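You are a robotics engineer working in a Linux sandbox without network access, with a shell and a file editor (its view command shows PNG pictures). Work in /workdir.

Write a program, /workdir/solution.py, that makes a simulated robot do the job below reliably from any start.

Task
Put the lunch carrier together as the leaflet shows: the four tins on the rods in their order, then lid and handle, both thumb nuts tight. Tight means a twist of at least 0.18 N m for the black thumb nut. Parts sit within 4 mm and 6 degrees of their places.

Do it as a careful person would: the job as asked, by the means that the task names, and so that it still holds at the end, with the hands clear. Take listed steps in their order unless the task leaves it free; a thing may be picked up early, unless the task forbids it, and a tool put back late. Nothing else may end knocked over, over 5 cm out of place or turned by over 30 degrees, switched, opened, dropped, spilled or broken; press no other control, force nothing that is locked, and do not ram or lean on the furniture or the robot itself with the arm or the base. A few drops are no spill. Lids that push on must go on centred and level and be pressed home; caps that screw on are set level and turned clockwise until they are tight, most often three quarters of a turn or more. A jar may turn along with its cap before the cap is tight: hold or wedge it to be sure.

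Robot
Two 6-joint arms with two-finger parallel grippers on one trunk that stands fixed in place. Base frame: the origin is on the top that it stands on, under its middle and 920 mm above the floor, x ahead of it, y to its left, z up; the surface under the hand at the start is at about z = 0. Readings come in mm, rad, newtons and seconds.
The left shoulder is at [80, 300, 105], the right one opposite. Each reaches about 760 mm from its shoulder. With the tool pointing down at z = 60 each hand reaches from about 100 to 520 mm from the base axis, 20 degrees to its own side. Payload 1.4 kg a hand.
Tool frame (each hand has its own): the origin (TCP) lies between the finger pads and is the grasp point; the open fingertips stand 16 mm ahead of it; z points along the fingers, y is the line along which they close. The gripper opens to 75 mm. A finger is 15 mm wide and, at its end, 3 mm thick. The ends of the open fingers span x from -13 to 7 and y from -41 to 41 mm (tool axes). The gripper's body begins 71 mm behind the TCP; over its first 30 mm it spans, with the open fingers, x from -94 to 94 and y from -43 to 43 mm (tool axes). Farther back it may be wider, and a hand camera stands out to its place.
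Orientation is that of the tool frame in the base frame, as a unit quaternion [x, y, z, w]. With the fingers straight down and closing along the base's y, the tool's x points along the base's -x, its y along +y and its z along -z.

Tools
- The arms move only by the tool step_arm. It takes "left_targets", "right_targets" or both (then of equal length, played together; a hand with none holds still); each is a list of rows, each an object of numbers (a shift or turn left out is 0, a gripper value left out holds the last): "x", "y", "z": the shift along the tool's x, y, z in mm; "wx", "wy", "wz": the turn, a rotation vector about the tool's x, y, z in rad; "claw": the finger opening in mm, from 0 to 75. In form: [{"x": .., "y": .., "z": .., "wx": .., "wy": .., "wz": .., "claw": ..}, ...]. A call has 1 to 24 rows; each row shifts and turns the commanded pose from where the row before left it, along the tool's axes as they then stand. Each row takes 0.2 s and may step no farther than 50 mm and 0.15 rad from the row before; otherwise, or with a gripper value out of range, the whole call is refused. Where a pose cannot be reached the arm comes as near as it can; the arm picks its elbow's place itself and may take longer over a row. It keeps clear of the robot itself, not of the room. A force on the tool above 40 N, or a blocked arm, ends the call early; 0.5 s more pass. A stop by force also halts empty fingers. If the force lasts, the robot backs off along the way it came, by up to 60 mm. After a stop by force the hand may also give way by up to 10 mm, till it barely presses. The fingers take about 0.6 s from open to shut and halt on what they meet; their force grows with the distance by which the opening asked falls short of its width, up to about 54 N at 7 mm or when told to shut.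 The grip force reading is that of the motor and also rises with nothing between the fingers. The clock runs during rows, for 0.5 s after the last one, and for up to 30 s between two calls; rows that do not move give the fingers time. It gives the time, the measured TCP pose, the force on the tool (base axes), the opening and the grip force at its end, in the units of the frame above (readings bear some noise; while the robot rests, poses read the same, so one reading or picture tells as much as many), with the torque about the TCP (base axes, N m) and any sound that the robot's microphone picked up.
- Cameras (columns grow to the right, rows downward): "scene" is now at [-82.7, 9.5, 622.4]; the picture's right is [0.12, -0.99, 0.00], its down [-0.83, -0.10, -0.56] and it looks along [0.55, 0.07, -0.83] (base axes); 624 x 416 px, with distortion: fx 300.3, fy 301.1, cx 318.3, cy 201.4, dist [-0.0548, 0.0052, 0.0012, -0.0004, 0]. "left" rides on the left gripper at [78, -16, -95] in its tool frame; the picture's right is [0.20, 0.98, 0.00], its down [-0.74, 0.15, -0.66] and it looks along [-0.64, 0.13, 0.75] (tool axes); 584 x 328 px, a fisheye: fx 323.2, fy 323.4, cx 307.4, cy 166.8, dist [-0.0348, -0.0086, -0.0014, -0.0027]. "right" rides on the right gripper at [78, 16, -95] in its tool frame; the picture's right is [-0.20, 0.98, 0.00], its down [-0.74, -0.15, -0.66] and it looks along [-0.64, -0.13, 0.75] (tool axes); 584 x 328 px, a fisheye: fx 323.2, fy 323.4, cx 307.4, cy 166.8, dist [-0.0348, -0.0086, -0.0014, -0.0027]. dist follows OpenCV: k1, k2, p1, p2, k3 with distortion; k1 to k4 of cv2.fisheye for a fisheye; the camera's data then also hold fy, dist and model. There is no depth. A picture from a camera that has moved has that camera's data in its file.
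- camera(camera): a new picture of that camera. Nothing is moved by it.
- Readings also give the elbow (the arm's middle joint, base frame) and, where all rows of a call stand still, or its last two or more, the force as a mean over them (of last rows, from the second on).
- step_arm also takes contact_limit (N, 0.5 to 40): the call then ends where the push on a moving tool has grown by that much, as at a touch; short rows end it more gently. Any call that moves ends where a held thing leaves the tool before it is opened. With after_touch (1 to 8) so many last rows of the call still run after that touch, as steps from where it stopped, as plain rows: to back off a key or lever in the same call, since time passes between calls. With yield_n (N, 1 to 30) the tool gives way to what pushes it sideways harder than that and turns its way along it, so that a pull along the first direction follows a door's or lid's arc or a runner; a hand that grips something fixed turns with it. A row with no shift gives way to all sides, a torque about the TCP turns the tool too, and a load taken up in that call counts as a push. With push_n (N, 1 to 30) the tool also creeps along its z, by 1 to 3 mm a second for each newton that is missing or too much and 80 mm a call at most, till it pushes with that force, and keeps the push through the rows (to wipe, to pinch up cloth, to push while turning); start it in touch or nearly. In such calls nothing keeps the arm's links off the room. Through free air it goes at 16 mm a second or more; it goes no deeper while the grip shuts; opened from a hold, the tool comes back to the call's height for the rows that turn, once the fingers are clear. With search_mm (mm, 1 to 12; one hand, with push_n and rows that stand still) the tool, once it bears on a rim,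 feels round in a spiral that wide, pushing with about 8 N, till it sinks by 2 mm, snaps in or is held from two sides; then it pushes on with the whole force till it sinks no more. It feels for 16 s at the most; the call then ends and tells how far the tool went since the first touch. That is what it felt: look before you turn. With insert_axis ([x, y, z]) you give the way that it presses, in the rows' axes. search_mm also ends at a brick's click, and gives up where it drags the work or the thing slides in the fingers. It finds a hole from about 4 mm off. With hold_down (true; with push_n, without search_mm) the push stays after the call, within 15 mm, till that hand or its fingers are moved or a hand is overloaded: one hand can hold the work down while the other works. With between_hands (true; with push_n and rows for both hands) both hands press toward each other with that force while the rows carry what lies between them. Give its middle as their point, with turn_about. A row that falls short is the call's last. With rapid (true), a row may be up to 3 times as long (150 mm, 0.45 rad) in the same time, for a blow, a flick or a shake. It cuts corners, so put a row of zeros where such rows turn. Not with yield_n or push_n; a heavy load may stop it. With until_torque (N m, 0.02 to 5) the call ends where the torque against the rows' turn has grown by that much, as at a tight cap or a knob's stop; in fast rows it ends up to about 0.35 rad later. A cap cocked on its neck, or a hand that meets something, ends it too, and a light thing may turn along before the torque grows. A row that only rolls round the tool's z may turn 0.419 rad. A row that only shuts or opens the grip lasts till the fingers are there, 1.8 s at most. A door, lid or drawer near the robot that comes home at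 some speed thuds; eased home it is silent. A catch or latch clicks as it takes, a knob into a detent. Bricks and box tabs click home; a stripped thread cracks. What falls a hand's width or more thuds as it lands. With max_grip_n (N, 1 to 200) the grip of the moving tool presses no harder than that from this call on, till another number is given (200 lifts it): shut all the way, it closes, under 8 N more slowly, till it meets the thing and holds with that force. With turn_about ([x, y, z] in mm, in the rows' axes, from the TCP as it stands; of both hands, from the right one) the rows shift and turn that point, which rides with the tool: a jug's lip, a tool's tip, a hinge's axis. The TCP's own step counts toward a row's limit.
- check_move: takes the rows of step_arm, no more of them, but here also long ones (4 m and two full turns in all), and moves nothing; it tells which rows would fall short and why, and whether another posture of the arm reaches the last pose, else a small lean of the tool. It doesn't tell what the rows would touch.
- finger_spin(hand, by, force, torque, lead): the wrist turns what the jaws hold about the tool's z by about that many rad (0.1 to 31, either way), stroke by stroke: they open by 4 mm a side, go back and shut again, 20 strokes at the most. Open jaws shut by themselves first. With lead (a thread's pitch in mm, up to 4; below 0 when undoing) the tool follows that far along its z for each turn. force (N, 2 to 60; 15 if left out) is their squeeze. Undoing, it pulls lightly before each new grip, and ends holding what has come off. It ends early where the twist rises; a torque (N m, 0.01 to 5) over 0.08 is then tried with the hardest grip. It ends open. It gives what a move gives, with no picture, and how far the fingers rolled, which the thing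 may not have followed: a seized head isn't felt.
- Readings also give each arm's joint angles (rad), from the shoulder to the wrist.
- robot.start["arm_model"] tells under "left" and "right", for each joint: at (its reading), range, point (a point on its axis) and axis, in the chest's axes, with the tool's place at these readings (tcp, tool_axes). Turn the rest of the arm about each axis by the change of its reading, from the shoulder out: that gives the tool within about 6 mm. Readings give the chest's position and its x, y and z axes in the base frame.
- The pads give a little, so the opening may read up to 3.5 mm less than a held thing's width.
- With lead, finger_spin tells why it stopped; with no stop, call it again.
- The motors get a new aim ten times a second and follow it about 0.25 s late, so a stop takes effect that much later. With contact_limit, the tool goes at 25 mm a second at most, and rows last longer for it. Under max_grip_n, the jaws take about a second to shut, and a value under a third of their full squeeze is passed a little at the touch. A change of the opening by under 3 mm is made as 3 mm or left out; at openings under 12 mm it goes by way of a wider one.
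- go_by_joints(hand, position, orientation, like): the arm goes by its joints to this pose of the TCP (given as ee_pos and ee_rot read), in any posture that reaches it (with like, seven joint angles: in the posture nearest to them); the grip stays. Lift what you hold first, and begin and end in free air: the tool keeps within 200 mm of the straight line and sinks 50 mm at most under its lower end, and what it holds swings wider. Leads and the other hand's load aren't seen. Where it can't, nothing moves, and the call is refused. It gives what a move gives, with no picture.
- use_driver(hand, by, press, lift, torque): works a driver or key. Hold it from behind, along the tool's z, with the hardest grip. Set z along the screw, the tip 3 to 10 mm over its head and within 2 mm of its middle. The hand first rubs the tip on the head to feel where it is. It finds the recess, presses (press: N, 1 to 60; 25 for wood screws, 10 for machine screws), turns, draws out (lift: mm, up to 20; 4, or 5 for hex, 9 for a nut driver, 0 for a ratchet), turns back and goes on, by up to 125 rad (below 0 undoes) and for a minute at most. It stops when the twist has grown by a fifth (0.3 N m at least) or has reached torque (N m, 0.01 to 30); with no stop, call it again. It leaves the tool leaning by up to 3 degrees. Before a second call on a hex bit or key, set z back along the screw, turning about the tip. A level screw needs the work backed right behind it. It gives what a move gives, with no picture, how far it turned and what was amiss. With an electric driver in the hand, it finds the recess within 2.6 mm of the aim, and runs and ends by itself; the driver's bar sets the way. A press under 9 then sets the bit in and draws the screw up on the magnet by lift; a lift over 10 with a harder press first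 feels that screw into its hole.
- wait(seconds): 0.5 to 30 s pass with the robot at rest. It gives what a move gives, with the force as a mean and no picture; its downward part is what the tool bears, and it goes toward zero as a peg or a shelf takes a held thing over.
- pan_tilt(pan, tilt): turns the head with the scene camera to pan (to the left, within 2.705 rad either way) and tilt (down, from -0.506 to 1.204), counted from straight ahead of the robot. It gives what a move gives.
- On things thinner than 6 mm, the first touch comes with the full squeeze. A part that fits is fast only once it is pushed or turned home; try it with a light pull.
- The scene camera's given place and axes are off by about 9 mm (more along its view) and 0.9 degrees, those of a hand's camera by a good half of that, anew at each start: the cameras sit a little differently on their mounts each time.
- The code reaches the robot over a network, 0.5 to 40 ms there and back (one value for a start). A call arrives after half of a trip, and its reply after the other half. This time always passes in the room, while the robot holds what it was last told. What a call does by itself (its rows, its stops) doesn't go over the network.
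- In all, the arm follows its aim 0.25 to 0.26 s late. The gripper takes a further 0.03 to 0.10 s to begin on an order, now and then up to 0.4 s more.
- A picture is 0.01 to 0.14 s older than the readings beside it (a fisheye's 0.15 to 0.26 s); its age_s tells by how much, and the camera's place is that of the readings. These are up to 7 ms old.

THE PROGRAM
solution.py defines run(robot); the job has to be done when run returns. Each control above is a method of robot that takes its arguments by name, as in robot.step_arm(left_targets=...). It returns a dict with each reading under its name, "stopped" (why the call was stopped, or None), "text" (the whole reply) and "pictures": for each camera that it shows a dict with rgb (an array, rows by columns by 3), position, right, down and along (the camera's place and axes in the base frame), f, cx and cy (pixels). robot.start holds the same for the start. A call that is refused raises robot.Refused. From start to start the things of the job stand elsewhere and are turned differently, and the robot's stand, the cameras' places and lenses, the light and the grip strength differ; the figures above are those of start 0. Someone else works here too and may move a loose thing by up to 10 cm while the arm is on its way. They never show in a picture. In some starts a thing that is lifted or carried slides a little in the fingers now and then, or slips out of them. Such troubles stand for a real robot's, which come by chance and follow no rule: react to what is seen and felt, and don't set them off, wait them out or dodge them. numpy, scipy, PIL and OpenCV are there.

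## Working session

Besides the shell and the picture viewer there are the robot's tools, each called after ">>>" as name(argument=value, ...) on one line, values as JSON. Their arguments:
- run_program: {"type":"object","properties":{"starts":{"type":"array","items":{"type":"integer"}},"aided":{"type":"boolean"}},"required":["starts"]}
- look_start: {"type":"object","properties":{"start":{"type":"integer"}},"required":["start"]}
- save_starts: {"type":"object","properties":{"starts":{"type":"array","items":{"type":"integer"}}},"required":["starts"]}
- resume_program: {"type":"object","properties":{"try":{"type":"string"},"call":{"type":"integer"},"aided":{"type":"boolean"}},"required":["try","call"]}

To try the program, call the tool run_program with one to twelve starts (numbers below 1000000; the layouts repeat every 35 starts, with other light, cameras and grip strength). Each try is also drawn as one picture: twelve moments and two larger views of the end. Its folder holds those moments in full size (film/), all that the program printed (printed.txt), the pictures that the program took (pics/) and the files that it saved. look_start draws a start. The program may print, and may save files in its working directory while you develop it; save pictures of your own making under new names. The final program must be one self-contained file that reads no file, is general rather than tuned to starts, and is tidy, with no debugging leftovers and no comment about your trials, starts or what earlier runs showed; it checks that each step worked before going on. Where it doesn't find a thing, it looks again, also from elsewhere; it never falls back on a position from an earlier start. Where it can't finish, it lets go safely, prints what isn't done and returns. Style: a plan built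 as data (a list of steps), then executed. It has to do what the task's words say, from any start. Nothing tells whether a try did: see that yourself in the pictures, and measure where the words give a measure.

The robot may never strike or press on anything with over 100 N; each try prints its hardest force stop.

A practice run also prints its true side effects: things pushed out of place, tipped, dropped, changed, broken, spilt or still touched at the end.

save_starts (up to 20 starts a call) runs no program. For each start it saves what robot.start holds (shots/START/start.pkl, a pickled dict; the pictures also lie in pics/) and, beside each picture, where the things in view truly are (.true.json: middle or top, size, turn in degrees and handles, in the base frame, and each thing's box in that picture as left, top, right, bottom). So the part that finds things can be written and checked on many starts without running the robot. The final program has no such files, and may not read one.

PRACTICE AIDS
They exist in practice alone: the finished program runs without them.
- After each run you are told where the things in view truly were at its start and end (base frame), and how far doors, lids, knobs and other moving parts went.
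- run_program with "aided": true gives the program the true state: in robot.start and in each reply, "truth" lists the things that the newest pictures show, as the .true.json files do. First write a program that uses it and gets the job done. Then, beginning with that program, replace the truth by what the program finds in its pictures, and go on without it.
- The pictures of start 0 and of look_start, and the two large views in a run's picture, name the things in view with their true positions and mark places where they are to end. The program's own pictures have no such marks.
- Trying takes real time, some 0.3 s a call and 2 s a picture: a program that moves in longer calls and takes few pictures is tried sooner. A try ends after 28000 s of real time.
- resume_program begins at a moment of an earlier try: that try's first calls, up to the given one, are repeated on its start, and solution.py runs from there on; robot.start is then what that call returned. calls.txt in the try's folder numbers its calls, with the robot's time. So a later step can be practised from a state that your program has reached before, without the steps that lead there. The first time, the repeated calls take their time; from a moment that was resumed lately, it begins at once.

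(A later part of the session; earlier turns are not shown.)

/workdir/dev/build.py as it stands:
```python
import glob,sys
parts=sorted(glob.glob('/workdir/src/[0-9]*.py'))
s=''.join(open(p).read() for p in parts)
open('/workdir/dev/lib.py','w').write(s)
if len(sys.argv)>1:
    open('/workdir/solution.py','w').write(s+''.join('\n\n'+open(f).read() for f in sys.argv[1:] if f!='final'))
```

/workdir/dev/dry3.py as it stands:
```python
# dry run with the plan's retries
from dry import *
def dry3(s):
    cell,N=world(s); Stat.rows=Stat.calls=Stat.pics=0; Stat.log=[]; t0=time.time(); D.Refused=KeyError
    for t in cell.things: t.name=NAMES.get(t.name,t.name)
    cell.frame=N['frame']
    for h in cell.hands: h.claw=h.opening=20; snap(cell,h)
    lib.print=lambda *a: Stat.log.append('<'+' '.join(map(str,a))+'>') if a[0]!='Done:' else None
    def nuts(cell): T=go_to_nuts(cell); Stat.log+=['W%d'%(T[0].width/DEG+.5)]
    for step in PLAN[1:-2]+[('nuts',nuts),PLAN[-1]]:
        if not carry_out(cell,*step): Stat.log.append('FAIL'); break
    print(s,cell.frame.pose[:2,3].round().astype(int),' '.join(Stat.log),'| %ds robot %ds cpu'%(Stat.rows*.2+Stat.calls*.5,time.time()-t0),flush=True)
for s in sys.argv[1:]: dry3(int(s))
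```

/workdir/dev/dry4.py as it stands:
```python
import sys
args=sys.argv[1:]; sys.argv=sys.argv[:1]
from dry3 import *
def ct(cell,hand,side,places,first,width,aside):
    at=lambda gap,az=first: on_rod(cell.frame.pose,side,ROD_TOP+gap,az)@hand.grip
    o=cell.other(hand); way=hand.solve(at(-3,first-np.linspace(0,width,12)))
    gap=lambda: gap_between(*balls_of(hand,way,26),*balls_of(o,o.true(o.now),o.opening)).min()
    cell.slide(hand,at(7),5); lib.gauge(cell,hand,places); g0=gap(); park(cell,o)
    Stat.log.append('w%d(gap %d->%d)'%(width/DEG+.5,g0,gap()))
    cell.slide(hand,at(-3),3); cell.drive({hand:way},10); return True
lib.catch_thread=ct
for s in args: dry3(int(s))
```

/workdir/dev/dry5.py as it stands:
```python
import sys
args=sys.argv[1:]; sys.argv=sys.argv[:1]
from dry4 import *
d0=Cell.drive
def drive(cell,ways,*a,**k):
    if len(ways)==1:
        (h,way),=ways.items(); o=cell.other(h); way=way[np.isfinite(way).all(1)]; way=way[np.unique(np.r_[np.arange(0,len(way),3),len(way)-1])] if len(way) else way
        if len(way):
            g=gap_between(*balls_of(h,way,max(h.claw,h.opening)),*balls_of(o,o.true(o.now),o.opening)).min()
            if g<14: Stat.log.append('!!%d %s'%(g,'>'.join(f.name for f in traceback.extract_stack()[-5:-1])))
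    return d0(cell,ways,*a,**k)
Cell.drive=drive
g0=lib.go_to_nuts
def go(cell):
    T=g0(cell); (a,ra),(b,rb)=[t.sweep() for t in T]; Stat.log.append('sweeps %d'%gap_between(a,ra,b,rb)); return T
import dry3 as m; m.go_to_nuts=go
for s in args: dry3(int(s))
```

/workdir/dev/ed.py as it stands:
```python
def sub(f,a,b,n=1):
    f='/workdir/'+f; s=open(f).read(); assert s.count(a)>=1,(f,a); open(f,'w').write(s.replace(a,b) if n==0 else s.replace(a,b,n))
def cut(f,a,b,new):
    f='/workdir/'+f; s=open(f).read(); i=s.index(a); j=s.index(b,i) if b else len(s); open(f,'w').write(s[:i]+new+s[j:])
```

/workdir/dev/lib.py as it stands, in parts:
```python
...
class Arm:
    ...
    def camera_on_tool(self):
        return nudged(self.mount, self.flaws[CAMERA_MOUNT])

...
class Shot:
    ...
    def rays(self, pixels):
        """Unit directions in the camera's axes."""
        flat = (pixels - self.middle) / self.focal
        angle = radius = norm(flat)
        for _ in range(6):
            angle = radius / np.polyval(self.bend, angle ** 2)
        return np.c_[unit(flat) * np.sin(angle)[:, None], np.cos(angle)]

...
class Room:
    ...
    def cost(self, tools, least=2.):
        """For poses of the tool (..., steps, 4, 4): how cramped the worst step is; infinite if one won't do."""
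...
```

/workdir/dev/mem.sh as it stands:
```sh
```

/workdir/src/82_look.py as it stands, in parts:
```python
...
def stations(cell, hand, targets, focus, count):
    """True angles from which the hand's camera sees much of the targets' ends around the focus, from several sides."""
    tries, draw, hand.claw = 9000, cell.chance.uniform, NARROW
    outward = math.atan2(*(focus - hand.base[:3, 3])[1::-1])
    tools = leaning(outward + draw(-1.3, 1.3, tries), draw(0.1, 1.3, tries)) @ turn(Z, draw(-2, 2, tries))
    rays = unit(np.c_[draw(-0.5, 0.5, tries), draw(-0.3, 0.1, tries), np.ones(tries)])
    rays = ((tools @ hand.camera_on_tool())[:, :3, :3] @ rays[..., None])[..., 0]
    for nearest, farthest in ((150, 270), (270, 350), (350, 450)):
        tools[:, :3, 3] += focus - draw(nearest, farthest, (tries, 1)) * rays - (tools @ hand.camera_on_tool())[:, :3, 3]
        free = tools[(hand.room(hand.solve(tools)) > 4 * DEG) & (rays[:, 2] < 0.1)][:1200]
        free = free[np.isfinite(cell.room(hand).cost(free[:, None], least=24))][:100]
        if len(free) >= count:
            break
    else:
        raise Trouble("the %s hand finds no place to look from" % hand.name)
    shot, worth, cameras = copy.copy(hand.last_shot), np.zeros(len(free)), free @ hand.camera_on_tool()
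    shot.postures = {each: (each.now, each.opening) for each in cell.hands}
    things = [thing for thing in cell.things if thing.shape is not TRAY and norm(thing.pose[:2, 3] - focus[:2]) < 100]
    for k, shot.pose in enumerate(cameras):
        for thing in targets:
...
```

```bash
cd /workdir && export OMP_NUM_THREADS=1 && sed -i 's/^args=/mine=/; s/for s in args/for s in mine/' dev/dry5.py && (python3 dev/dry5.py 1 3 5 7 9 13 15 19 21 23 25 27 > /tmp/a.log 2>&1 & python3 dev/dry5.py 2 4 8 10 16 20 24 28 31 33 34 > /tmp/b.log 2>&1; wait); cat /tmp/a.log /tmp/b.log
```

```text
Still running in the background as job /tmp/bash_jobs.1000/5cbe92a12a7a (pid 16534).
```

```bash
cat /tmp/a.log /tmp/b.log
```

```text
1 [343 192] fr:l fr:l fr:l bl:l wh:l re:l gr:l li:r aside li:l ha:l nu:l w45(gap 85->409) nu:r w45(gap 28->219) sweeps 77 W70 | 888s robot 83s cpu
3 [366  87] fr:l fr:l bl:l wh:r re:l [m17 8s put_on_rods] !!12 slip_over_tips>gauge>views_from>travel !!12 carry_out>put_on_rods>park>travel gr:l li:r ha:r aside ha:l nu:l w45(gap 63->413) nu:r w45(gap 39->277) sweeps 81 W75 | 886s robot 109s cpu
5 [348  93] fr:l fr:l bl:l !!13 slip_over_tips>gauge>views_from>travel !!12 carry_out>put_on_rods>park>travel wh:r aside wh:l !!7 slip_over_tips>gauge>views_from>travel !!7 carry_out>put_on_rods>park>travel re:l gr:l li:r ha:r nu:l w45(gap 41->416) nu:r w45(gap 60->264) sweeps 91 W70 | 883s robot 89s cpu
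7 [344 182] fr:l fr:l bl:l wh:l re:l gr:l [m17 14s put_on_rods] li:r aside li:l ha:l nu:l w45(gap 53->412) nu:r w45(gap 24->226) sweeps 75 W75 | 870s robot 100s cpu
9 [365 142] fr:l bl:l wh:r aside wh:l re:l [m17 10s put_on_rods] gr:l li:r aside li:l ha:r aside ha:l nu:l w45(gap 35->422) nu:r w45(gap 46->248) sweeps 77 W75 | 954s robot 95s cpu
13 [305  85] fr:l bl:l !!9 slip_over_tips>gauge>views_from>travel !!9 carry_out>put_on_rods>park>travel wh:r aside wh:l re:l gr:l li:r ha:r nu:l w45(gap 40->338) nu:r w45(gap 59->298) sweeps 69 W80 | 861s robot 90s cpu
15 [348 119] fr:l fr:l bl:l [m17 10s put_on_rods] wh:r aside wh:l !!9 slip_over_tips>gauge>views_from>travel !!9 carry_out>put_on_rods>park>travel re:l gr:l [m17 9s put_on_rods] li:r aside li:l ha:r aside ha:l nu:l w45(gap 39->418) nu:r w45(gap -24->253) sweeps 79 W75 | 1001s robot 122s cpu
19 [310 179] fr:l fr:l bl:l aside bl:l !!13 <genexpr>>slip_over_tips>ease_down>slide !!13 slip_over_tips>gauge>views_from>travel !!11 slip_over_tips>gauge>views_from>travel !!11 carry_out>put_on_rods>park>travel wh:l !!11 <genexpr>>slip_over_tips>ease_down>slide !!11 slip_over_tips>gauge>views_from>travel re:l gr:l li:r aside li:l ha:l nu:l w40(gap 42->396) nu:r w45(gap 21->235) sweeps 24 W85 | 922s robot 71s cpu
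21 [352  35] fr:l bl:l wh:r aside wh:l re:l gr:l !!13 <genexpr>>slip_over_tips>settle>slide !!12 slip_over_tips>gauge>views_from>travel !!0 slip_over_tips>gauge>views_from>travel !!1 carry_out>put_on_rods>park>travel li:r ha:r aside ha:l nu:l w45(gap 50->339) nu:r w45(gap -22->342) sweeps 62 W90 | 887s robot 76s cpu
23 [438  47] bl:l [m11 14s put_on_rods] wh:r aside wh:l re:l !!5 <genexpr>>slip_over_tips>settle>slide !!5 slip_over_tips>gauge>views_from>travel !!-3 slip_over_tips>gauge>views_from>travel !!-3 carry_out>put_on_rods>park>travel gr:l li:r aside li:l ha:r aside ha:l nu:r aside nu:l w45(gap 53->389) nu:r w45(gap 63->363) sweeps 48 W90 | 908s robot 70s cpu
25 [367 161] fr:l fr:l bl:l aside [m11 17s put_aside] bl:l !!8 slip_over_tips>gauge>views_from>travel !!8 carry_out>put_on_rods>park>travel wh:r aside wh:l re:l gr:l !!11 <genexpr>>slip_over_tips>settle>slide !!11 slip_over_tips>gauge>views_from>travel !!-1 slip_over_tips>gauge>views_from>travel !!-1 carry_out>put_on_rods>park>travel li:r aside li:l ha:r aside ha:l nu:l w45(gap 29->419) nu:r w45(gap 43->245) sweeps 72 W80 | 1008s robot 115s cpu
27 [349 106] fr:l fr:l bl:l wh:r aside wh:l re:l gr:l !!10 <genexpr>>slip_over_tips>ease_down>slide !!10 slip_over_tips>gauge>views_from>travel li:r ha:r aside ha:l nu:l w45(gap 57->396) nu:r w45(gap -15->271) sweeps 69 W85 | 942s robot 106s cpu
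2 [397  87] bl:l wh:r aside wh:l re:l gr:l li:r aside li:l ha:r aside ha:l nu:l w45(gap 41->413) nu:r w45(gap 74->295) sweeps 71 W85 | 923s robot 74s cpu
4 [330 123] fr:l bl:l !!13 <genexpr>>slip_over_tips>ease_down>slide !!12 <genexpr>>slip_over_tips>ease_down>slide !!11 <genexpr>>slip_over_tips>ease_down>slide !!11 slip_over_tips>gauge>views_from>travel wh:l !!13 <genexpr>>slip_over_tips>ease_down>slide !!10 <genexpr>>slip_over_tips>ease_down>slide !!7 <genexpr>>slip_over_tips>ease_down>slide !!7 slip_over_tips>gauge>views_from>travel re:l gr:l !!12 <genexpr>>slip_over_tips>ease_down>slide !!11 <genexpr>>slip_over_tips>ease_down>slide !!11 <genexpr>>slip_over_tips>ease_down>slide !!9 slip_over_tips>gauge>views_from>travel li:r ha:l nu:l w45(gap 80->368) nu:r w45(gap 61->295) sweeps 81 W75 | 797s robot 73s cpu
8 [315 211] fr:l bl:l aside bl:l wh:l re:l gr:l li:r aside li:l ha:l nu:l w40(gap 29->398) nu:r w45(gap -10->196) sweeps 79 W65 | 881s robot 79s cpu
10 [367 175] fr:l bl:l wh:l [m17 11s put_on_rods] re:l [m17 12s put_on_rods] gr:l li:r aside li:l ha:l nu:l w45(gap 43->416) nu:r w45(gap -1->241) sweeps 75 W75 | 871s robot 90s cpu
16 [403  74] bl:l wh:r aside wh:l re:l gr:l li:r aside li:l ha:r aside ha:l nu:l w45(gap 29->400) nu:r w45(gap -9->325) sweeps 43 W90 | 907s robot 70s cpu
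20 [321 213] fr:r fr:l bl:l aside bl:l wh:l aside wh:l re:l gr:l li:r aside li:l ha:l nu:l w40(gap 45->397) nu:r w45(gap -24->195) sweeps 84 W60 | 924s robot 86s cpu
24 [432 107] bl:l wh:r aside wh:l !!11 <genexpr>>slip_over_tips>ease_down>slide !!8 <genexpr>>slip_over_tips>ease_down>slide !!6 <genexpr>>slip_over_tips>ease_down>slide !!6 slip_over_tips>gauge>views_from>travel re:l gr:l !!12 <genexpr>>slip_over_tips>ease_down>slide !!12 slip_over_tips>gauge>views_from>travel !!12 slip_over_tips>gauge>views_from>travel !!12 carry_out>put_on_rods>park>travel li:r aside li:l ha:r aside ha:l nu:l w45(gap 36->424) nu:r w45(gap -8->307) sweeps 67 W80 | 878s robot 64s cpu
28 [331  97] fr:l bl:l !!11 slip_over_tips>gauge>views_from>travel !!11 carry_out>put_on_rods>park>travel wh:r aside wh:l re:l gr:l !!1 slip_over_tips>gauge>views_from>travel !!1 carry_out>put_on_rods>park>travel li:r ha:r nu:l w45(gap 61->357) nu:r w45(gap -26->309) sweeps 81 W70 | 829s robot 87s cpu
31 [406 149] bl:l wh:r aside wh:l re:l gr:l li:r aside li:l ha:r aside ha:l nu:l w45(gap 25->423) nu:r w45(gap 1->267) sweeps 77 W75 | 952s robot 65s cpu
33 [337  94] fr:l bl:l wh:r aside wh:l !!13 <genexpr>>slip_over_tips>ease_down>slide !!12 <genexpr>>slip_over_tips>ease_down>slide !!12 slip_over_tips>gauge>views_from>travel re:l gr:l li:r ha:r nu:l w45(gap 46->362) nu:r w45(gap 14->311) sweeps 80 W75 | 829s robot 77s cpu
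34 [369 175] fr:l bl:l !!12 <genexpr>>slip_over_tips>ease_down>slide !!10 <genexpr>>slip_over_tips>ease_down>slide !!10 slip_over_tips>gauge>views_from>travel wh:l re:l gr:l !!13 slip_over_tips>gauge>views_from>travel !!13 slip_over_tips>gauge>views_from>travel li:r aside li:l ha:l nu:l w45(gap 36->417) nu:r w45(gap -17->241) sweeps 74 W70 | 836s robot 60s cpu
```

```bash
cd /workdir && export OMP_NUM_THREADS=1 && grep -n "stations(" src/*.py && PYTHONPATH=dev python3 - <<'EOF'
from ed import *
sub('src/82_look.py','''    rays = ((tools @ hand.camera_on_tool())[:, :3, :3] @ rays[..., None])[..., 0]
''','''    rays = ((tools @ hand.camera_on_tool())[:, :3, :3] @ rays[..., None])[..., 0]
    room = cell.room(hand)
    middles, radii = room.other_arm
    room.other_arm = np.vstack([middles, middles - [0, 0, 22]]), np.tile(radii, 2)    # it is about to lower its load
''',1)
sub('src/82_look.py','''        free = free[np.isfinite(cell.room(hand).cost(free[:, None], least=24))][:100]
''','''        free = free[np.isfinite(room.cost(free[:, None], least=24))][:100]
''',1)
EOF
python3 dev/build.py final; (timeout 570 python3 dev/dry5.py 21 23 25 28 19 > /tmp/a.log 2>&1 & timeout 570 python3 dev/dry5.py 4 24 5 34 3 > /tmp/b.log 2>&1; wait); cat /tmp/a.log /tmp/b.log
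```

```text
src/82_look.py:144:def stations(cell, hand, targets, focus, count):
src/88_skills.py:312:    places = stations(cell, cell.other(hand), [part, frame], frame.pose[:3, 3] + [0, 0, CLEAR_ABOVE], 3)
src/90_nuts.py:73:    places = stations(cell, cell.other(hand), [nut, cell.frame], place[:3, 3] + [0, 0, 9], 3)
21 [352  35] fr:l bl:l wh:r aside wh:l re:l [m17 12s put_on_rods] gr:l li:r ha:r aside ha:l nu:l w45(gap 53->339) nu:r w45(gap 80->342) sweeps 62 W90 | 878s robot 89s cpu
23 [438  47] bl:l [m11 14s put_on_rods] wh:r aside wh:l re:l gr:l li:r aside li:l ha:r aside ha:l nu:r aside nu:l w45(gap 58->389) nu:r w45(gap -5->363) sweeps 48 W90 | 900s robot 69s cpu
25 [367 161] fr:l fr:l bl:l aside [m11 16s put_aside] bl:l wh:r aside wh:l re:l gr:l [m17 12s put_on_rods] li:r aside li:l ha:r aside ha:l nu:l w45(gap 103->419) nu:r w45(gap 36->245) sweeps 72 W80 | 991s robot 123s cpu
28 [331  97] fr:l bl:l wh:r aside wh:l [m17 9s put_on_rods] re:l gr:l li:r ha:r nu:l w45(gap 58->357) nu:r w45(gap 42->309) sweeps 81 W70 | 896s robot 97s cpu
19 [310 179] fr:l fr:l bl:l aside bl:l !!13 <genexpr>>slip_over_tips>ease_down>slide !!13 slip_over_tips>gauge>views_from>travel wh:l re:l gr:l li:r aside li:l ha:l nu:l w40(gap 61->396) nu:r w45(gap -12->235) sweeps 24 W85 | 898s robot 84s cpu
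4 [330 123] fr:l bl:l !!13 <genexpr>>slip_over_tips>settle>slide !!10 <genexpr>>slip_over_tips>ease_down>slide !!7 <genexpr>>slip_over_tips>ease_down>slide !!5 <genexpr>>slip_over_tips>ease_down>slide !!5 slip_over_tips>gauge>views_from>travel wh:l re:l gr:l li:r ha:l nu:l w45(gap 95->368) nu:r w45(gap 30->295) sweeps 81 W75 | 770s robot 69s cpu
24 [432 107] bl:l wh:r aside wh:l re:l gr:l !!13 <genexpr>>slip_over_tips>ease_down>slide !!13 slip_over_tips>gauge>views_from>travel li:r aside li:l ha:r aside ha:l nu:l w45(gap 36->424) nu:r w45(gap 47->307) sweeps 67 W80 | 887s robot 58s cpu
5 [348  93] fr:l fr:l bl:l wh:r aside wh:l re:l gr:l li:r ha:r nu:l w45(gap 41->416) nu:r w45(gap 29->264) sweeps 91 W70 | 893s robot 83s cpu
34 [369 175] fr:l bl:l wh:l re:l gr:l li:r aside li:l ha:l nu:l w45(gap 45->417) nu:r w45(gap 29->241) sweeps 74 W70 | 824s robot 72s cpu
3 [366  87] fr:l fr:l bl:l wh:r re:l gr:l li:r ha:r aside ha:l nu:l w45(gap 39->413) nu:r w45(gap -12->277) sweeps 81 W75 | 871s robot 105s cpu
```

```bash
cd /workdir && python3 dev/build.py final && cp solution.py bak/sol_038.py && cp -r src bak/src_038 && python3 -m py_compile solution.py && diff bak/sol_034.py solution.py; awk '{ if (length($0)>m) m=length($0) } END {print m}' solution.py; grep -n "open(\|import " solution.py
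```

```text
1381a1382,1384
>     room = cell.room(hand)
>     middles, radii = room.other_arm
>     room.other_arm = np.vstack([middles, middles - [0, 0, 22]]), np.tile(radii, 2)    # it is about to lower its load
1385c1388
<         free = free[np.isfinite(cell.room(hand).cost(free[:, None], least=24))][:100]
---
>         free = free[np.isfinite(room.cost(free[:, None], least=24))][:100]
1904a1908
>     park(cell, cell.other(hand))    # the turning arm sweeps through where the other hand looks from
123
6:import copy
7:import math
8:from dataclasses import dataclass, field
10:import cv2
11:import numpy as np
12:import scipy.fft
13:import scipy.sparse
14:from scipy.spatial import ConvexHull
15:from scipy.spatial.transform import Rotation
```

>>> run_program(starts=[691,846,886,924,962,998,1037,1079,1115,1152,1190,1237], aided=false)

```text
start 691: the program ran to its end; ended at 2080 s after 940 calls; force stops 0; side effects: none; picture: runs/038_start691/film.png
truly, at the start (base frame, mm): lunch carrier frame middle [343.0, 71.0, 111.0], turned -76.0 degrees; blue bean tin middle [470.0, 493.0, 30.0], turned -83.0 degrees; white rice tin middle [291.0, -288.0, 30.0], turned -97.0 degrees; red stew tin middle [255.0, 471.0, 30.0], turned -86.0 degrees; green salad tin middle [376.0, 353.0, 30.0], turned -84.0 degrees; lunch carrier lid middle [470.0, -300.0, 20.0], turned -91.0 degrees; carrying handle middle [467.0, -135.0, 36.0], turned -4.0 degrees; black thumb nut middle [328.0, -112.0, 13.0], turned 86.0 degrees; black thumb nut middle [274.0, -166.0, 13.0], turned 86.0 degrees; carrier parts tray middle [395.0, -235.0, 7.0], turned -94.0 degrees; food tin tray middle [369.0, 417.0, 7.0], turned -84.0 degrees; leaflet middle [711.0, -253.0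, 133.0], turned -89.0 degrees
truly, at the end (base frame, mm): lunch carrier frame middle [342.0, 76.0, 111.0], turned -79.0 degrees; blue bean tin middle [343.0, 76.0, 32.0], turned -78.0 degrees; white rice tin middle [343.0, 74.0, 79.0], turned -80.0 degrees; red stew tin middle [343.0, 75.0, 126.0], turned 101.0 degrees; green salad tin middle [343.0, 75.0, 173.0], turned -79.0 degrees; lunch carrier lid middle [343.0, 76.0, 209.0], turned -79.0 degrees; carrying handle middle [344.0, 76.0, 239.0], turned 101.0 degrees; black thumb nut middle [357.0, -3.0, 222.0], turned -4.0 degrees; black thumb nut middle [327.0, 154.0, 222.0], turned 2.0 degrees; food tin tray middle [369.0, 417.0, 7.0], turned -84.0 degrees; carrier parts tray middle [395.0, -235.0, 7.0], turned -94.0 degrees
Done: find the parts
Done: stand the frame within reach of both hands
Done: put the blue tin on the rods
Done: put the white tin on the rods
Done: put the red tin on the rods
Done: put the green tin on the rods
Done: put the lid on the rods
Done: put the handle on the rods
Could not start the left nut: the first nut is not where it was
Done: start the left nut
Done: start the right nut
Done: tighten both nuts
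Done: take the hands clear

start 846: the program ran to its end; ended at 2255 s after 1031 calls; force stops 0; side effects: none; picture: runs/038_start846/film.png
truly, at the start (base frame, mm): lunch carrier frame middle [420.0, 72.0, 111.0], turned 163.0 degrees; blue bean tin middle [529.0, 471.0, 30.0], turned -101.0 degrees; white rice tin middle [247.0, -279.0, 30.0], turned -92.0 degrees; red stew tin middle [318.0, 516.0, 30.0], turned -104.0 degrees; green salad tin middle [396.0, 367.0, 30.0], turned -102.0 degrees; lunch carrier lid middle [427.0, -275.0, 20.0], turned -86.0 degrees; carrying handle middle [409.0, -111.0, 36.0], turned 1.0 degrees; black thumb nut middle [269.0, -100.0, 13.0], turned 91.0 degrees; black thumb nut middle [220.0, -159.0, 13.0], turned 91.0 degrees; carrier parts tray middle [346.0, -217.0, 7.0], turned -89.0 degrees; food tin tray middle [410.0, 430.0, 7.0], turned -102.0 degrees; leaflet middle [721.0, -118.0, 133.0], turned -102.0 degrees
truly, at the end (base frame, mm): lunch carrier frame middle [324.0, 74.0, 111.0], turned 111.0 degrees; blue bean tin middle [324.0, 75.0, 32.0], turned -69.0 degrees; white rice tin middle [324.0, 74.0, 79.0], turned 112.0 degrees; red stew tin middle [323.0, 74.0, 126.0], turned 111.0 degrees; green salad tin middle [323.0, 74.0, 173.0], turned -69.0 degrees; lunch carrier lid middle [324.0, 75.0, 209.0], turned -68.0 degrees; carrying handle middle [324.0, 75.0, 239.0], turned -69.0 degrees; black thumb nut middle [295.0, 149.0, 222.0], turned -10.0 degrees; black thumb nut middle [353.0, 0.0, 222.0], turned 1.0 degrees; food tin tray middle [410.0, 430.0, 7.0], turned -102.0 degrees; carrier parts tray middle [346.0, -217.0, 7.0], turned -89.0 degrees
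Done: find the parts
Done: stand the frame within reach of both hands
Done: put the blue tin on the rods
Done: put the white tin on the rods
Done: put the red tin on the rods
Done: put the green tin on the rods
Could not put the lid on the rods: the lid is not where it was
Done: put the lid on the rods
Done: put the handle on the rods
Done: start the left nut
Done: start the right nut
Done: tighten both nuts
Done: take the hands clear

start 886: the program did not end by itself; ended at 1120 s after 566 calls; force stops 0; side effects: lc handle is still touched; picture: runs/038_start886/film.png
truly, at the start (base frame, mm): lunch carrier frame middle [396.0, 92.0, 111.0], turned -92.0 degrees; blue bean tin middle [519.0, 479.0, 30.0], turned -81.0 degrees; white rice tin middle [235.0, -253.0, 30.0], turned -95.0 degrees; red stew tin middle [304.0, 451.0, 30.0], turned -85.0 degrees; green salad tin middle [428.0, 336.0, 30.0], turned -83.0 degrees; lunch carrier lid middle [415.0, -258.0, 20.0], turned -89.0 degrees; carrying handle middle [406.0, -93.0, 36.0], turned -2.0 degrees; black thumb nut middle [266.0, -75.0, 13.0], turned 88.0 degrees; black thumb nut middle [214.0, -132.0, 13.0], turned 88.0 degrees; food tin tray middle [420.0, 401.0, 7.0], turned -83.0 degrees; carrier parts tray middle [337.0, -196.0, 7.0], turned -92.0 degrees; leaflet middle [673.0, -115.0, 133.0], turned -90.0 degrees
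truly, at the end (base frame, mm): lunch carrier frame middle [396.0, 92.0, 111.0], turned -92.0 degrees; blue bean tin middle [397.0, 90.0, 32.0], turned -92.0 degrees; white rice tin middle [396.0, 91.0, 79.0], turned -92.0 degrees; red stew tin middle [396.0, 91.0, 126.0], turned -91.0 degrees; green salad tin middle [397.0, 91.0, 173.0], turned -92.0 degrees; lunch carrier lid middle [397.0, 91.0, 210.0], turned 88.0 degrees; carrying handle middle [398.0, 89.0, 267.0], turned 87.0 degrees; black thumb nut middle [266.0, -75.0, 13.0], turned 88.0 degrees; black thumb nut middle [214.0, -132.0, 13.0], turned 88.0 degrees; leaflet middle [673.0, -115.0, 133.0], turned -90.0 degrees; carrier parts tray middle [337.0, -196.0, 7.0], turned -92.0 degrees; food tin tray middle [420.0, 401.0, 7.0], turned -83.0 degrees
Done: find the parts
Done: stand the frame within reach of both hands
Done: put the blue tin on the rods
Done: put the white tin on the rods
Done: put the red tin on the rods
Done: put the green tin on the rods
Done: put the lid on the rods

start 924: the program ran to its end; ended at 1817 s after 845 calls; force stops 0; side effects: none; picture: runs/038_start924/film.png
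truly, at the start (base frame, mm): lunch carrier frame middle [354.0, 83.0, 111.0], turned -94.0 degrees; blue bean tin middle [492.0, 456.0, 30.0], turned -98.0 degrees; white rice tin middle [260.0, -273.0, 30.0], turned -103.0 degrees; red stew tin middle [279.0, 490.0, 30.0], turned -101.0 degrees; green salad tin middle [365.0, 345.0, 30.0], turned -99.0 degrees; lunch carrier lid middle [437.0, -306.0, 20.0], turned -98.0 degrees; carrying handle middle [453.0, -141.0, 36.0], turned -11.0 degrees; black thumb nut middle [317.0, -103.0, 13.0], turned 79.0 degrees; black thumb nut middle [258.0, -151.0, 13.0], turned 79.0 degrees; carrier parts tray middle [370.0, -233.0, 7.0], turned -101.0 degrees; food tin tray middle [375.0, 409.0, 7.0], turned -99.0 degrees; leaflet middle [756.0, -180.0, 133.0], turned -88.0 degrees
truly, at the end (base frame, mm): lunch carrier frame middle [353.0, 84.0, 111.0], turned -100.0 degrees; blue bean tin middle [353.0, 84.0, 32.0], turned -99.0 degrees; white rice tin middle [353.0, 84.0, 79.0], turned 80.0 degrees; red stew tin middle [352.0, 84.0, 126.0], turned 80.0 degrees; green salad tin middle [352.0, 85.0, 173.0], turned -100.0 degrees; lunch carrier lid middle [353.0, 85.0, 209.0], turned -100.0 degrees; carrying handle middle [354.0, 84.0, 239.0], turned 80.0 degrees; black thumb nut middle [366.0, 163.0, 222.0], turned -94.0 degrees; black thumb nut middle [339.0, 5.0, 222.0], turned -99.0 degrees; food tin tray middle [375.0, 409.0, 7.0], turned -99.0 degrees; carrier parts tray middle [370.0, -233.0, 7.0], turned -101.0 degrees
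Done: find the parts
Done: stand the frame within reach of both hands
Done: put the blue tin on the rods
Done: put the white tin on the rods
Done: put the red tin on the rods
Done: put the green tin on the rods
Done: put the lid on the rods
Done: put the handle on the rods
Done: start the left nut
Done: start the right nut
Done: tighten both nuts
Done: take the hands clear

start 962: the program ran to its end; ended at 2513 s after 1150 calls; force stops 0; side effects: none; picture: runs/038_start962/film.png
truly, at the start (base frame, mm): lunch carrier frame middle [413.0, 123.0, 111.0], turned -9.0 degrees; blue bean tin middle [474.0, 491.0, 30.0], turned -95.0 degrees; white rice tin middle [260.0, -220.0, 30.0], turned -91.0 degrees; red stew tin middle [259.0, 515.0, 30.0], turned -98.0 degrees; green salad tin middle [352.0, 374.0, 30.0], turned -96.0 degrees; lunch carrier lid middle [440.0, -216.0, 20.0], turned -86.0 degrees; carrying handle middle [421.0, -51.0, 36.0], turned 1.0 degrees; black thumb nut middle [280.0, -41.0, 13.0], turned 91.0 degrees; black thumb nut middle [232.0, -101.0, 13.0], turned 91.0 degrees; carrier parts tray middle [358.0, -158.0, 7.0], turned -89.0 degrees; food tin tray middle [359.0, 439.0, 7.0], turned -96.0 degrees; leaflet middle [692.0, -212.0, 133.0], turned -82.0 degrees
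truly, at the end (base frame, mm): lunch carrier frame middle [349.0, 159.0, 111.0], turned -92.0 degrees; blue bean tin middle [350.0, 159.0, 32.0], turned -91.0 degrees; white rice tin middle [350.0, 158.0, 79.0], turned -91.0 degrees; red stew tin middle [349.0, 158.0, 126.0], turned 88.0 degrees; green salad tin middle [348.0, 158.0, 173.0], turned -92.0 degrees; lunch carrier lid middle [348.0, 159.0, 209.0], turned 88.0 degrees; carrying handle middle [350.0, 158.0, 239.0], turned 88.0 degrees; black thumb nut middle [352.0, 239.0, 222.0], turned 26.0 degrees; black thumb nut middle [347.0, 79.0, 222.0], turned -107.0 degrees; food tin tray middle [359.0, 439.0, 7.0], turned -96.0 degrees
Done: find the parts
Done: stand the frame within reach of both hands
Done: put the blue tin on the rods
Could not put the white tin on the rods: the white tin is not where it was
Done: put the white tin on the rods
Done: put the red tin on the rods
Done: put the green tin on the rods
Done: put the lid on the rods
Done: put the handle on the rods
Done: start the left nut
Done: start the right nut
Done: tighten both nuts
Done: take the hands clear

start 998: the program did not end by itself; ended at 729 s after 344 calls; force stops 0; side effects: lc lid is still touched; picture: runs/038_start998/film.png
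truly, at the start (base frame, mm): lunch carrier frame middle [295.0, 42.0, 111.0], turned 90.0 degrees; blue bean tin middle [465.0, 474.0, 30.0], turned -76.0 degrees; white rice tin middle [269.0, -318.0, 30.0], turned -93.0 degrees; red stew tin middle [254.0, 427.0, 30.0], turned -80.0 degrees; green salad tin middle [387.0, 324.0, 30.0], turned -78.0 degrees; lunch carrier lid middle [449.0, -318.0, 20.0], turned -87.0 degrees; carrying handle middle [434.0, -153.0, 36.0], turned 0.0 degrees; black thumb nut middle [294.0, -140.0, 13.0], turned 90.0 degrees; black thumb nut middle [244.0, -198.0, 13.0], turned 90.0 degrees; carrier parts tray middle [369.0, -258.0, 7.0], turned -90.0 degrees; food tin tray middle [373.0, 387.0, 7.0], turned -78.0 degrees; leaflet middle [737.0, -227.0, 133.0], turned -96.0 degrees
truly, at the end (base frame, mm): lunch carrier frame middle [294.0, 42.0, 111.0], turned 91.0 degrees; blue bean tin middle [295.0, 42.0, 32.0], turned -89.0 degrees; white rice tin middle [295.0, 42.0, 79.0], turned -90.0 degrees; red stew tin middle [295.0, 41.0, 126.0], turned 91.0 degrees; green salad tin middle [295.0, 41.0, 173.0], turned -89.0 degrees; lunch carrier lid middle [294.0, 40.0, 252.0], turned -90.0 degrees; carrying handle middle [434.0, -153.0, 36.0], turned 0.0 degrees; black thumb nut middle [294.0, -140.0, 13.0], turned 90.0 degrees; black thumb nut middle [244.0, -198.0, 13.0], turned 90.0 degrees; food tin tray middle [373.0, 387.0, 7.0], turned -78.0 degrees; carrier parts tray middle [369.0, -258.0, 7.0], turned -90.0 degrees
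Done: find the parts
Done: stand the frame within reach of both hands
Done: put the blue tin on the rods
Done: put the white tin on the rods
Done: put the red tin on the rods
Done: put the green tin on the rods

start 1037: the program ran to its end; ended at 2382 s after 1080 calls; force stops 0; side effects: none; picture: runs/038_start1037/film.png
truly, at the start (base frame, mm): lunch carrier frame middle [375.0, 124.0, 111.0], turned -1.0 degrees; blue bean tin middle [470.0, 500.0, 30.0], turned -81.0 degrees; white rice tin middle [221.0, -197.0, 30.0], turned -92.0 degrees; red stew tin middle [256.0, 471.0, 30.0], turned -84.0 degrees; green salad tin middle [381.0, 357.0, 30.0], turned -82.0 degrees; lunch carrier lid middle [401.0, -194.0, 20.0], turned -86.0 degrees; carrying handle middle [384.0, -30.0, 36.0], turned 1.0 degrees; black thumb nut middle [244.0, -18.0, 13.0], turned 91.0 degrees; black thumb nut middle [195.0, -77.0, 13.0], turned 91.0 degrees; food tin tray middle [372.0, 421.0, 7.0], turned -82.0 degrees; carrier parts tray middle [320.0, -135.0, 7.0], turned -89.0 degrees; leaflet middle [663.0, -263.0, 133.0], turned -104.0 degrees
truly, at the end (base frame, mm): lunch carrier frame middle [352.0, 142.0, 111.0], turned 86.0 degrees; blue bean tin middle [354.0, 141.0, 32.0], turned -94.0 degrees; white rice tin middle [353.0, 142.0, 79.0], turned -94.0 degrees; red stew tin middle [353.0, 141.0, 126.0], turned -94.0 degrees; green salad tin middle [352.0, 142.0, 173.0], turned -94.0 degrees; lunch carrier lid middle [352.0, 143.0, 209.0], turned 87.0 degrees; carrying handle middle [353.0, 141.0, 239.0], turned -94.0 degrees; black thumb nut middle [358.0, 222.0, 222.0], turned -24.0 degrees; black thumb nut middle [347.0, 62.0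, 222.0], turned -84.0 degrees; food tin tray middle [372.0, 421.0, 7.0], turned -82.0 degrees
Done: find the parts
Done: stand the frame within reach of both hands
Done: put the blue tin on the rods
Done: put the white tin on the rods
Done: put the red tin on the rods
Done: put the green tin on the rods
Done: put the lid on the rods
Done: put the handle on the rods
Done: start the left nut
Done: start the right nut
Done: tighten both nuts
Done: take the hands clear

start 1079: the program ran to its end; ended at 2678 s after 1305 calls; force stops 0; side effects: none; picture: runs/038_start1079/film.png
truly, at the start (base frame, mm): lunch carrier frame middle [352.0, 190.0, 111.0], turned -80.0 degrees; blue bean tin middle [493.0, 545.0, 30.0], turned -94.0 degrees; white rice tin middle [292.0, -205.0, 30.0], turned -82.0 degrees; red stew tin middle [278.0, 564.0, 30.0], turned -97.0 degrees; green salad tin middle [374.0, 425.0, 30.0], turned -95.0 degrees; lunch carrier lid middle [469.0, -171.0, 20.0], turned -76.0 degrees; carrying handle middle [423.0, -12.0, 36.0], turned 11.0 degrees; black thumb nut middle [283.0, -25.0, 13.0], turned 101.0 degrees; black thumb nut middle [245.0, -91.0, 13.0], turned 101.0 degrees; carrier parts tray middle [379.0, -127.0, 7.0], turned -79.0 degrees; food tin tray middle [380.0, 489.0, 7.0], turned -95.0 degrees; leaflet middle [751.0, -125.0, 133.0], turned -93.0 degrees
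truly, at the end (base frame, mm): lunch carrier frame middle [347.0, 205.0, 111.0], turned -86.0 degrees; blue bean tin middle [348.0, 204.0, 32.0], turned -86.0 degrees; white rice tin middle [348.0, 204.0, 79.0], turned -86.0 degrees; red stew tin middle [347.0, 205.0, 126.0], turned 94.0 degrees; green salad tin middle [346.0, 206.0, 173.0], turned -86.0 degrees; lunch carrier lid middle [347.0, 206.0, 209.0], turned 94.0 degrees; carrying handle middle [348.0, 204.0, 239.0], turned -86.0 degrees; black thumb nut middle [342.0, 285.0, 222.0], turned 6.0 degrees; black thumb nut middle [352.0, 125.0, 222.0], turned -99.0 degrees; food tin tray middle [380.0, 489.0, 7.0], turned -95.0 degrees; red tape gun middle [294.0, -751.0, 29.0], turned 10.0 degrees
truly, parts that move: brown carton left top flap turns from 90 (shut) to 0 (open) degrees: 0 at the start, 0 to 0 on the way, 0 at the end
Done: find the parts
Done: stand the frame within reach of both hands
Done: put the blue tin on the rods
Done: put the white tin on the rods
Done: put the red tin on the rods
Done: put the green tin on the rods
Done: put the lid on the rods
Could not put the handle on the rods: the handle doesn't go onto the rods
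Done: put the handle on the rods
Done: start the left nut
Done: start the right nut
Done: tighten both nuts
Done: take the hands clear

start 1115: the program ran to its end; ended at 2253 s after 1044 calls; force stops 0; side effects: none; picture: runs/038_start1115/film.png
truly, at the start (base frame, mm): lunch carrier frame middle [385.0, 96.0, 111.0], turned -90.0 degrees; blue bean tin middle [442.0, 513.0, 30.0], turned -80.0 degrees; white rice tin middle [275.0, -325.0, 30.0], turned -77.0 degrees; red stew tin middle [229.0, 481.0, 30.0], turned -84.0 degrees; green salad tin middle [355.0, 369.0, 30.0], turned -82.0 degrees; lunch carrier lid middle [448.0, -275.0, 20.0], turned -71.0 degrees; carrying handle middle [388.0, -121.0, 36.0], turned 16.0 degrees; black thumb nut middle [249.0, -147.0, 13.0], turned 106.0 degrees; black thumb nut middle [217.0, -217.0, 13.0], turned 106.0 degrees; carrier parts tray middle [354.0, -240.0, 7.0], turned -74.0 degrees; food tin tray middle [345.0, 433.0, 7.0], turned -81.0 degrees; leaflet middle [765.0, -177.0, 133.0], turned -94.0 degrees
truly, at the end (base frame, mm): lunch carrier frame middle [378.0, 101.0, 111.0], turned -95.0 degrees; blue bean tin middle [378.0, 101.0, 32.0], turned -95.0 degrees; white rice tin middle [378.0, 101.0, 79.0], turned -94.0 degrees; red stew tin middle [379.0, 100.0, 126.0], turned 85.0 degrees; green salad tin middle [378.0, 101.0, 173.0], turned -95.0 degrees; lunch carrier lid middle [378.0, 102.0, 209.0], turned -95.0 degrees; carrying handle middle [379.0, 100.0, 239.0], turned 85.0 degrees; black thumb nut middle [385.0, 181.0, 222.0], turned -58.0 degrees; black thumb nut middle [371.0, 21.0, 222.0], turned 35.0 degrees; food tin tray middle [345.0, 433.0, 7.0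], turned -81.0 degrees; carrier parts tray middle [354.0, -240.0, 7.0], turned -74.0 degrees
Done: find the parts
Done: stand the frame within reach of both hands
Done: put the blue tin on the rods
Done: put the white tin on the rods
Done: put the red tin on the rods
Done: put the green tin on the rods
Could not put the lid on the rods: the lid is not where it was
Done: put the lid on the rods
Done: put the handle on the rods
Done: start the left nut
Done: start the right nut
Done: tighten both nuts
Done: take the hands clear

start 1152: the program ran to its end; ended at 2458 s after 1170 calls; force stops 0; side effects: none; picture: runs/038_start1152/film.png
truly, at the start (base frame, mm): lunch carrier frame middle [378.0, 61.0, 111.0], turned -16.0 degrees; blue bean tin middle [524.0, 409.0, 30.0], turned -104.0 degrees; white rice tin middle [269.0, -325.0, 30.0], turned -91.0 degrees; red stew tin middle [316.0, 468.0, 30.0], turned -108.0 degrees; green salad tin middle [385.0, 313.0, 30.0], turned -106.0 degrees; lunch carrier lid middle [448.0, -319.0, 20.0], turned -85.0 degrees; carrying handle middle [427.0, -154.0, 36.0], turned 2.0 degrees; black thumb nut middle [287.0, -147.0, 13.0], turned 92.0 degrees; black thumb nut middle [239.0, -206.0, 13.0], turned 92.0 degrees; carrier parts tray middle [366.0, -262.0, 7.0], turned -88.0 degrees; food tin tray middle [403.0, 376.0, 7.0], turned -106.0 degrees; leaflet middle [746.0, -209.0, 133.0], turned -94.0 degrees
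truly, at the end (base frame, mm): lunch carrier frame middle [309.0, 35.0, 111.0], turned -61.0 degrees; blue bean tin middle [309.0, 35.0, 32.0], turned 119.0 degrees; white rice tin middle [310.0, 36.0, 79.0], turned -61.0 degrees; red stew tin middle [310.0, 35.0, 126.0], turned 119.0 degrees; green salad tin middle [310.0, 35.0, 173.0], turned 119.0 degrees; lunch carrier lid middle [310.0, 35.0, 209.0], turned -61.0 degrees; carrying handle middle [308.0, 36.0, 239.0], turned -60.0 degrees; black thumb nut middle [270.0, 105.0, 222.0], turned -19.0 degrees; black thumb nut middle [348.0, -35.0, 222.0], turned 42.0 degrees; food tin tray middle [403.0, 376.0, 7.0], turned -106.0 degrees; carrier parts tray middle [366.0, -262.0, 7.0], turned -88.0 degrees
Done: find the parts
Done: stand the frame within reach of both hands
Done: put the blue tin on the rods
Done: put the white tin on the rods
Done: put the red tin on the rods
Done: put the green tin on the rods
Could not put the lid on the rods: the lid and the rods are not where they should be
Done: put the lid on the rods
Could not put the handle on the rods: the left arm stopped on its way: out of reach
Done: put the handle on the rods
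Done: start the left nut
Done: start the right nut
Done: tighten both nuts
Done: take the hands clear

start 1190: the program ran to its end; ended at 2882 s after 1388 calls; force stops 0; side effects: none; picture: runs/038_start1190/film.png
truly, at the start (base frame, mm): lunch carrier frame middle [407.0, 195.0, 111.0], turned 31.0 degrees; blue bean tin middle [428.0, 570.0, 30.0], turned -90.0 degrees; white rice tin middle [268.0, -178.0, 30.0], turned -95.0 degrees; red stew tin middle [212.0, 576.0, 30.0], turned -94.0 degrees; green salad tin middle [316.0, 443.0, 30.0], turned -92.0 degrees; lunch carrier lid middle [448.0, -184.0, 20.0], turned -89.0 degrees; carrying handle middle [438.0, -18.0, 36.0], turned -2.0 degrees; black thumb nut middle [298.0, -1.0, 13.0], turned 88.0 degrees; black thumb nut middle [247.0, -57.0, 13.0], turned 88.0 degrees; carrier parts tray middle [370.0, -121.0, 7.0], turned -92.0 degrees; food tin tray middle [318.0, 508.0, 7.0], turned -92.0 degrees; leaflet middle [735.0, -133.0, 133.0], turned -80.0 degrees
truly, at the end (base frame, mm): lunch carrier frame middle [328.0, 169.0, 111.0], turned 97.0 degrees; blue bean tin middle [329.0, 168.0, 32.0], turned -84.0 degrees; white rice tin middle [328.0, 169.0, 79.0], turned 97.0 degrees; red stew tin middle [328.0, 168.0, 126.0], turned 97.0 degrees; green salad tin middle [328.0, 169.0, 172.0], turned -83.0 degrees; lunch carrier lid middle [327.0, 169.0, 209.0], turned -83.0 degrees; carrying handle middle [330.0, 168.0, 239.0], turned -83.0 degrees; black thumb nut middle [319.0, 248.0, 222.0], turned -26.0 degrees; black thumb nut middle [337.0, 89.0, 222.0], turned -164.0 degrees; food tin tray middle [318.0, 508.0, 7.0], turned -92.0 degrees; red tape gun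 middle [294.0, -751.0, 29.0], turned 10.0 degrees
truly, parts that move: brown carton left top flap turns from 90 (shut) to 0 (open) degrees: 0 at the start, 0 to 0 on the way, 0 at the end; brown carton left wall turns from 90 (shut) to 0 (open) degrees: 2 at the start, 2 to 2 on the way, 2 at the end
Done: find the parts
Done: stand the frame within reach of both hands
Done: put the blue tin on the rods
Done: put the white tin on the rods
Done: put the red tin on the rods
Done: put the green tin on the rods
Done: put the lid on the rods
Could not put the handle on the rods: the handle doesn't go onto the rods
Done: put the handle on the rods
Done: start the left nut
Done: start the right nut
Done: tighten both nuts
Done: take the hands clear

start 1237: the program ran to its end; ended at 3002 s after 1194 calls; force stops 1, the hardest at 53 N; side effects: none; picture: runs/038_start1237/film.png
truly, at the start (base frame, mm): lunch carrier frame middle [347.0, 106.0, 111.0], turned 11.0 degrees; blue bean tin middle [459.0, 501.0, 30.0], turned -81.0 degrees; white rice tin middle [277.0, -244.0, 30.0], turned -96.0 degrees; red stew tin middle [246.0, 471.0, 30.0], turned -84.0 degrees; green salad tin middle [371.0, 358.0, 30.0], turned -82.0 degrees; lunch carrier lid middle [456.0, -254.0, 20.0], turned -90.0 degrees; carrying handle middle [450.0, -88.0, 36.0], turned -3.0 degrees; black thumb nut middle [311.0, -68.0, 13.0], turned 87.0 degrees; black thumb nut middle [258.0, -123.0, 13.0], turned 87.0 degrees; carrier parts tray middle [380.0, -189.0, 7.0], turned -93.0 degrees; food tin tray middle [362.0, 422.0, 7.0], turned -82.0 degrees; leaflet middle [741.0, -237.0, 133.0], turned -81.0 degrees
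truly, at the end (base frame, mm): lunch carrier frame middle [352.0, 104.0, 111.0], turned 93.0 degrees; blue bean tin middle [469.0, 321.0, 55.0], turned -99.0 degrees; white rice tin middle [277.0, -244.0, 30.0], turned -96.0 degrees; red stew tin middle [246.0, 470.0, 30.0], turned -84.0 degrees; green salad tin middle [367.0, 359.0, 30.0], turned -83.0 degrees; lunch carrier lid middle [456.0, -254.0, 20.0], turned -90.0 degrees; carrying handle middle [450.0, -88.0, 36.0], turned -3.0 degrees; black thumb nut middle [311.0, -68.0, 13.0], turned 87.0 degrees; black thumb nut middle [258.0, -123.0, 13.0], turned 87.0 degrees; food tin tray middle [362.0, 421.0, 7.0], turned -82.0 degrees
truly, parts that move: brown carton left wall turns from 90 (shut) to 0 (open) degrees: 2 at the start, 2 to 2 on the way, 2 at the end; brown carton left top flap turns from 90 (shut) to 0 (open) degrees: 0 at the start, 0 to 0 on the way, 0 at the end
Done: find the parts
Done: stand the frame within reach of both hands
Could not put the blue tin on the rods: the left arm stopped on its way: stopped in row 13 (left hand): the held thing left the tool; the commanded pose is now the measured one
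While putting back: the fingers don't hold the blue tin
Not seen: blue tin
Not seen: blue tin
Not seen: blue tin
Could not put the blue tin on the rods: the left arm stopped on its way: stopped in row 20 (left hand): the force on the tool passed its limit at 53 N (the readings are from after the stop); the commanded pose is now the measured one
Not seen: blue tin
Not seen: blue tin
Not seen: blue tin
Could not put the blue tin on the rods: the blue tin is not where it was
Not seen: blue tin
Not seen: blue tin
Not seen: blue tin
Could not put the blue tin on the rods: the blue tin is not where it was
Not seen: blue tin
Not seen: blue tin
Not seen: blue tin
Could not put the blue tin on the rods: the blue tin is not where it was
Not seen: blue tin
Not seen: blue tin
Not seen: blue tin
Could not put the blue tin on the rods: the blue tin is not where it was
Done: let go and take the hands clear
Not done: put the blue tin on the rods; put the white tin on the rods; put the red tin on the rods; put the green tin on the rods; put the lid on the rods; put the handle on the rods; start the left nut; start the right nut; tighten both nuts; take the hands clear
```

```bash
cd /workdir; cmp solution.py bak/sol_038.py && echo same; for s in 886 998; do echo "== $s"; ls -la runs/038_start$s | head -20; tail -5 runs/038_start$s/printed.txt | cut -c1-300; tail -12 runs/038_start$s/calls.txt; ls -la --time-style=full-iso runs/038_start$s/pics | tail -4; done; cat dev/mem.sh; free -m; df -h /workdir /tmp | cat; dmesg 2>/dev/null | tail -5; cat /sys/fs/cgroup/memory.events /sys/fs/cgroup/memory.max /sys/fs/cgroup/memory.peak 2>/dev/null
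```

```text
same
== 886
total 1844
drwxr-xr-x   4 agent agent    4096 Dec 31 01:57 .
drwxr-xr-x 116 agent agent    4096 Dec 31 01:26 ..
-rw-r--r--   1 agent agent   11505 Jan  1  1970 calls.txt
drwxr-xr-x   2 agent agent    4096 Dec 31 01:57 film
-rw-r--r--   1 agent agent 1734725 Jan  1  1970 film.png
drwxr-xr-x   2 agent agent   12288 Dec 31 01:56 pics
-rw-r--r--   1 agent agent     241 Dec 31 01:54 printed.txt
-rw-r--r--   1 agent agent  107926 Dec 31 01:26 solution.py
Done: put the blue tin on the rods
Done: put the white tin on the rods
Done: put the red tin on the rods
Done: put the green tin on the rods
Done: put the lid on the rods
555 1099.2 s camera
556 1101.5 s step_arm
557 1102.4 s step_arm
558 1103.3 s step_arm
559 1104.3 s step_arm
560 1105.6 s step_arm
561 1107.8 s step_arm
562 1113.7 s step_arm
563 1117.7 s step_arm
564 1118.6 s step_arm
565 1119.5 s step_arm
566 1120.5 s step_arm
-rw-r--r-- 1 agent agent    274 1970-01-01 00:00:00.000000000 +0000 603_left.json
-rw-r--r-- 1 agent agent 272253 1970-01-01 00:00:00.000000000 +0000 603_left.png
-rw-r--r-- 1 agent agent    274 1970-01-01 00:00:00.000000000 +0000 606_left.json
-rw-r--r-- 1 agent agent 264951 1970-01-01 00:00:00.000000000 +0000 606_left.png
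== 998
total 1784
drwxr-xr-x   4 agent agent    4096 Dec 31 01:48 .
drwxr-xr-x 116 agent agent    4096 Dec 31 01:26 ..
-rw-r--r--   1 agent agent    6879 Jan  1  1970 calls.txt
drwxr-xr-x   2 agent agent    4096 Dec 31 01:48 film
-rw-r--r--   1 agent agent 1675421 Jan  1  1970 film.png
drwxr-xr-x   2 agent agent   12288 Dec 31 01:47 pics
-rw-r--r--   1 agent agent     211 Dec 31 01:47 printed.txt
-rw-r--r--   1 agent agent  107926 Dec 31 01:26 solution.py
Done: stand the frame within reach of both hands
Done: put the blue tin on the rods
Done: put the white tin on the rods
Done: put the red tin on the rods
Done: put the green tin on the rods
333 709.3 s step_arm
334 709.4 s camera
335 711.6 s step_arm
336 712.6 s step_arm
337 712.6 s camera
338 715.0 s step_arm
339 715.9 s step_arm
340 717.0 s step_arm
341 719.1 s step_arm
342 725.2 s step_arm
343 728.4 s step_arm
344 729.3 s step_arm
-rw-r--r-- 1 agent agent    274 1970-01-01 00:00:00.000000000 +0000 378_right.json
-rw-r--r-- 1 agent agent 307038 1970-01-01 00:00:00.000000000 +0000 378_right.png
-rw-r--r-- 1 agent agent    273 1970-01-01 00:00:00.000000000 +0000 381_right.json
-rw-r--r-- 1 agent agent 305782 1970-01-01 00:00:00.000000000 +0000 381_right.png
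               total        used        free      shared  buff/cache   available
Mem:            3984         337        3690          13         163        3647
Swap:              0           0           0
Filesystem      Size  Used Avail Use% Mounted on
/dev/vda        252G   16G   66G  20% /
/dev/vda        252G   16G   66G  20% /
```

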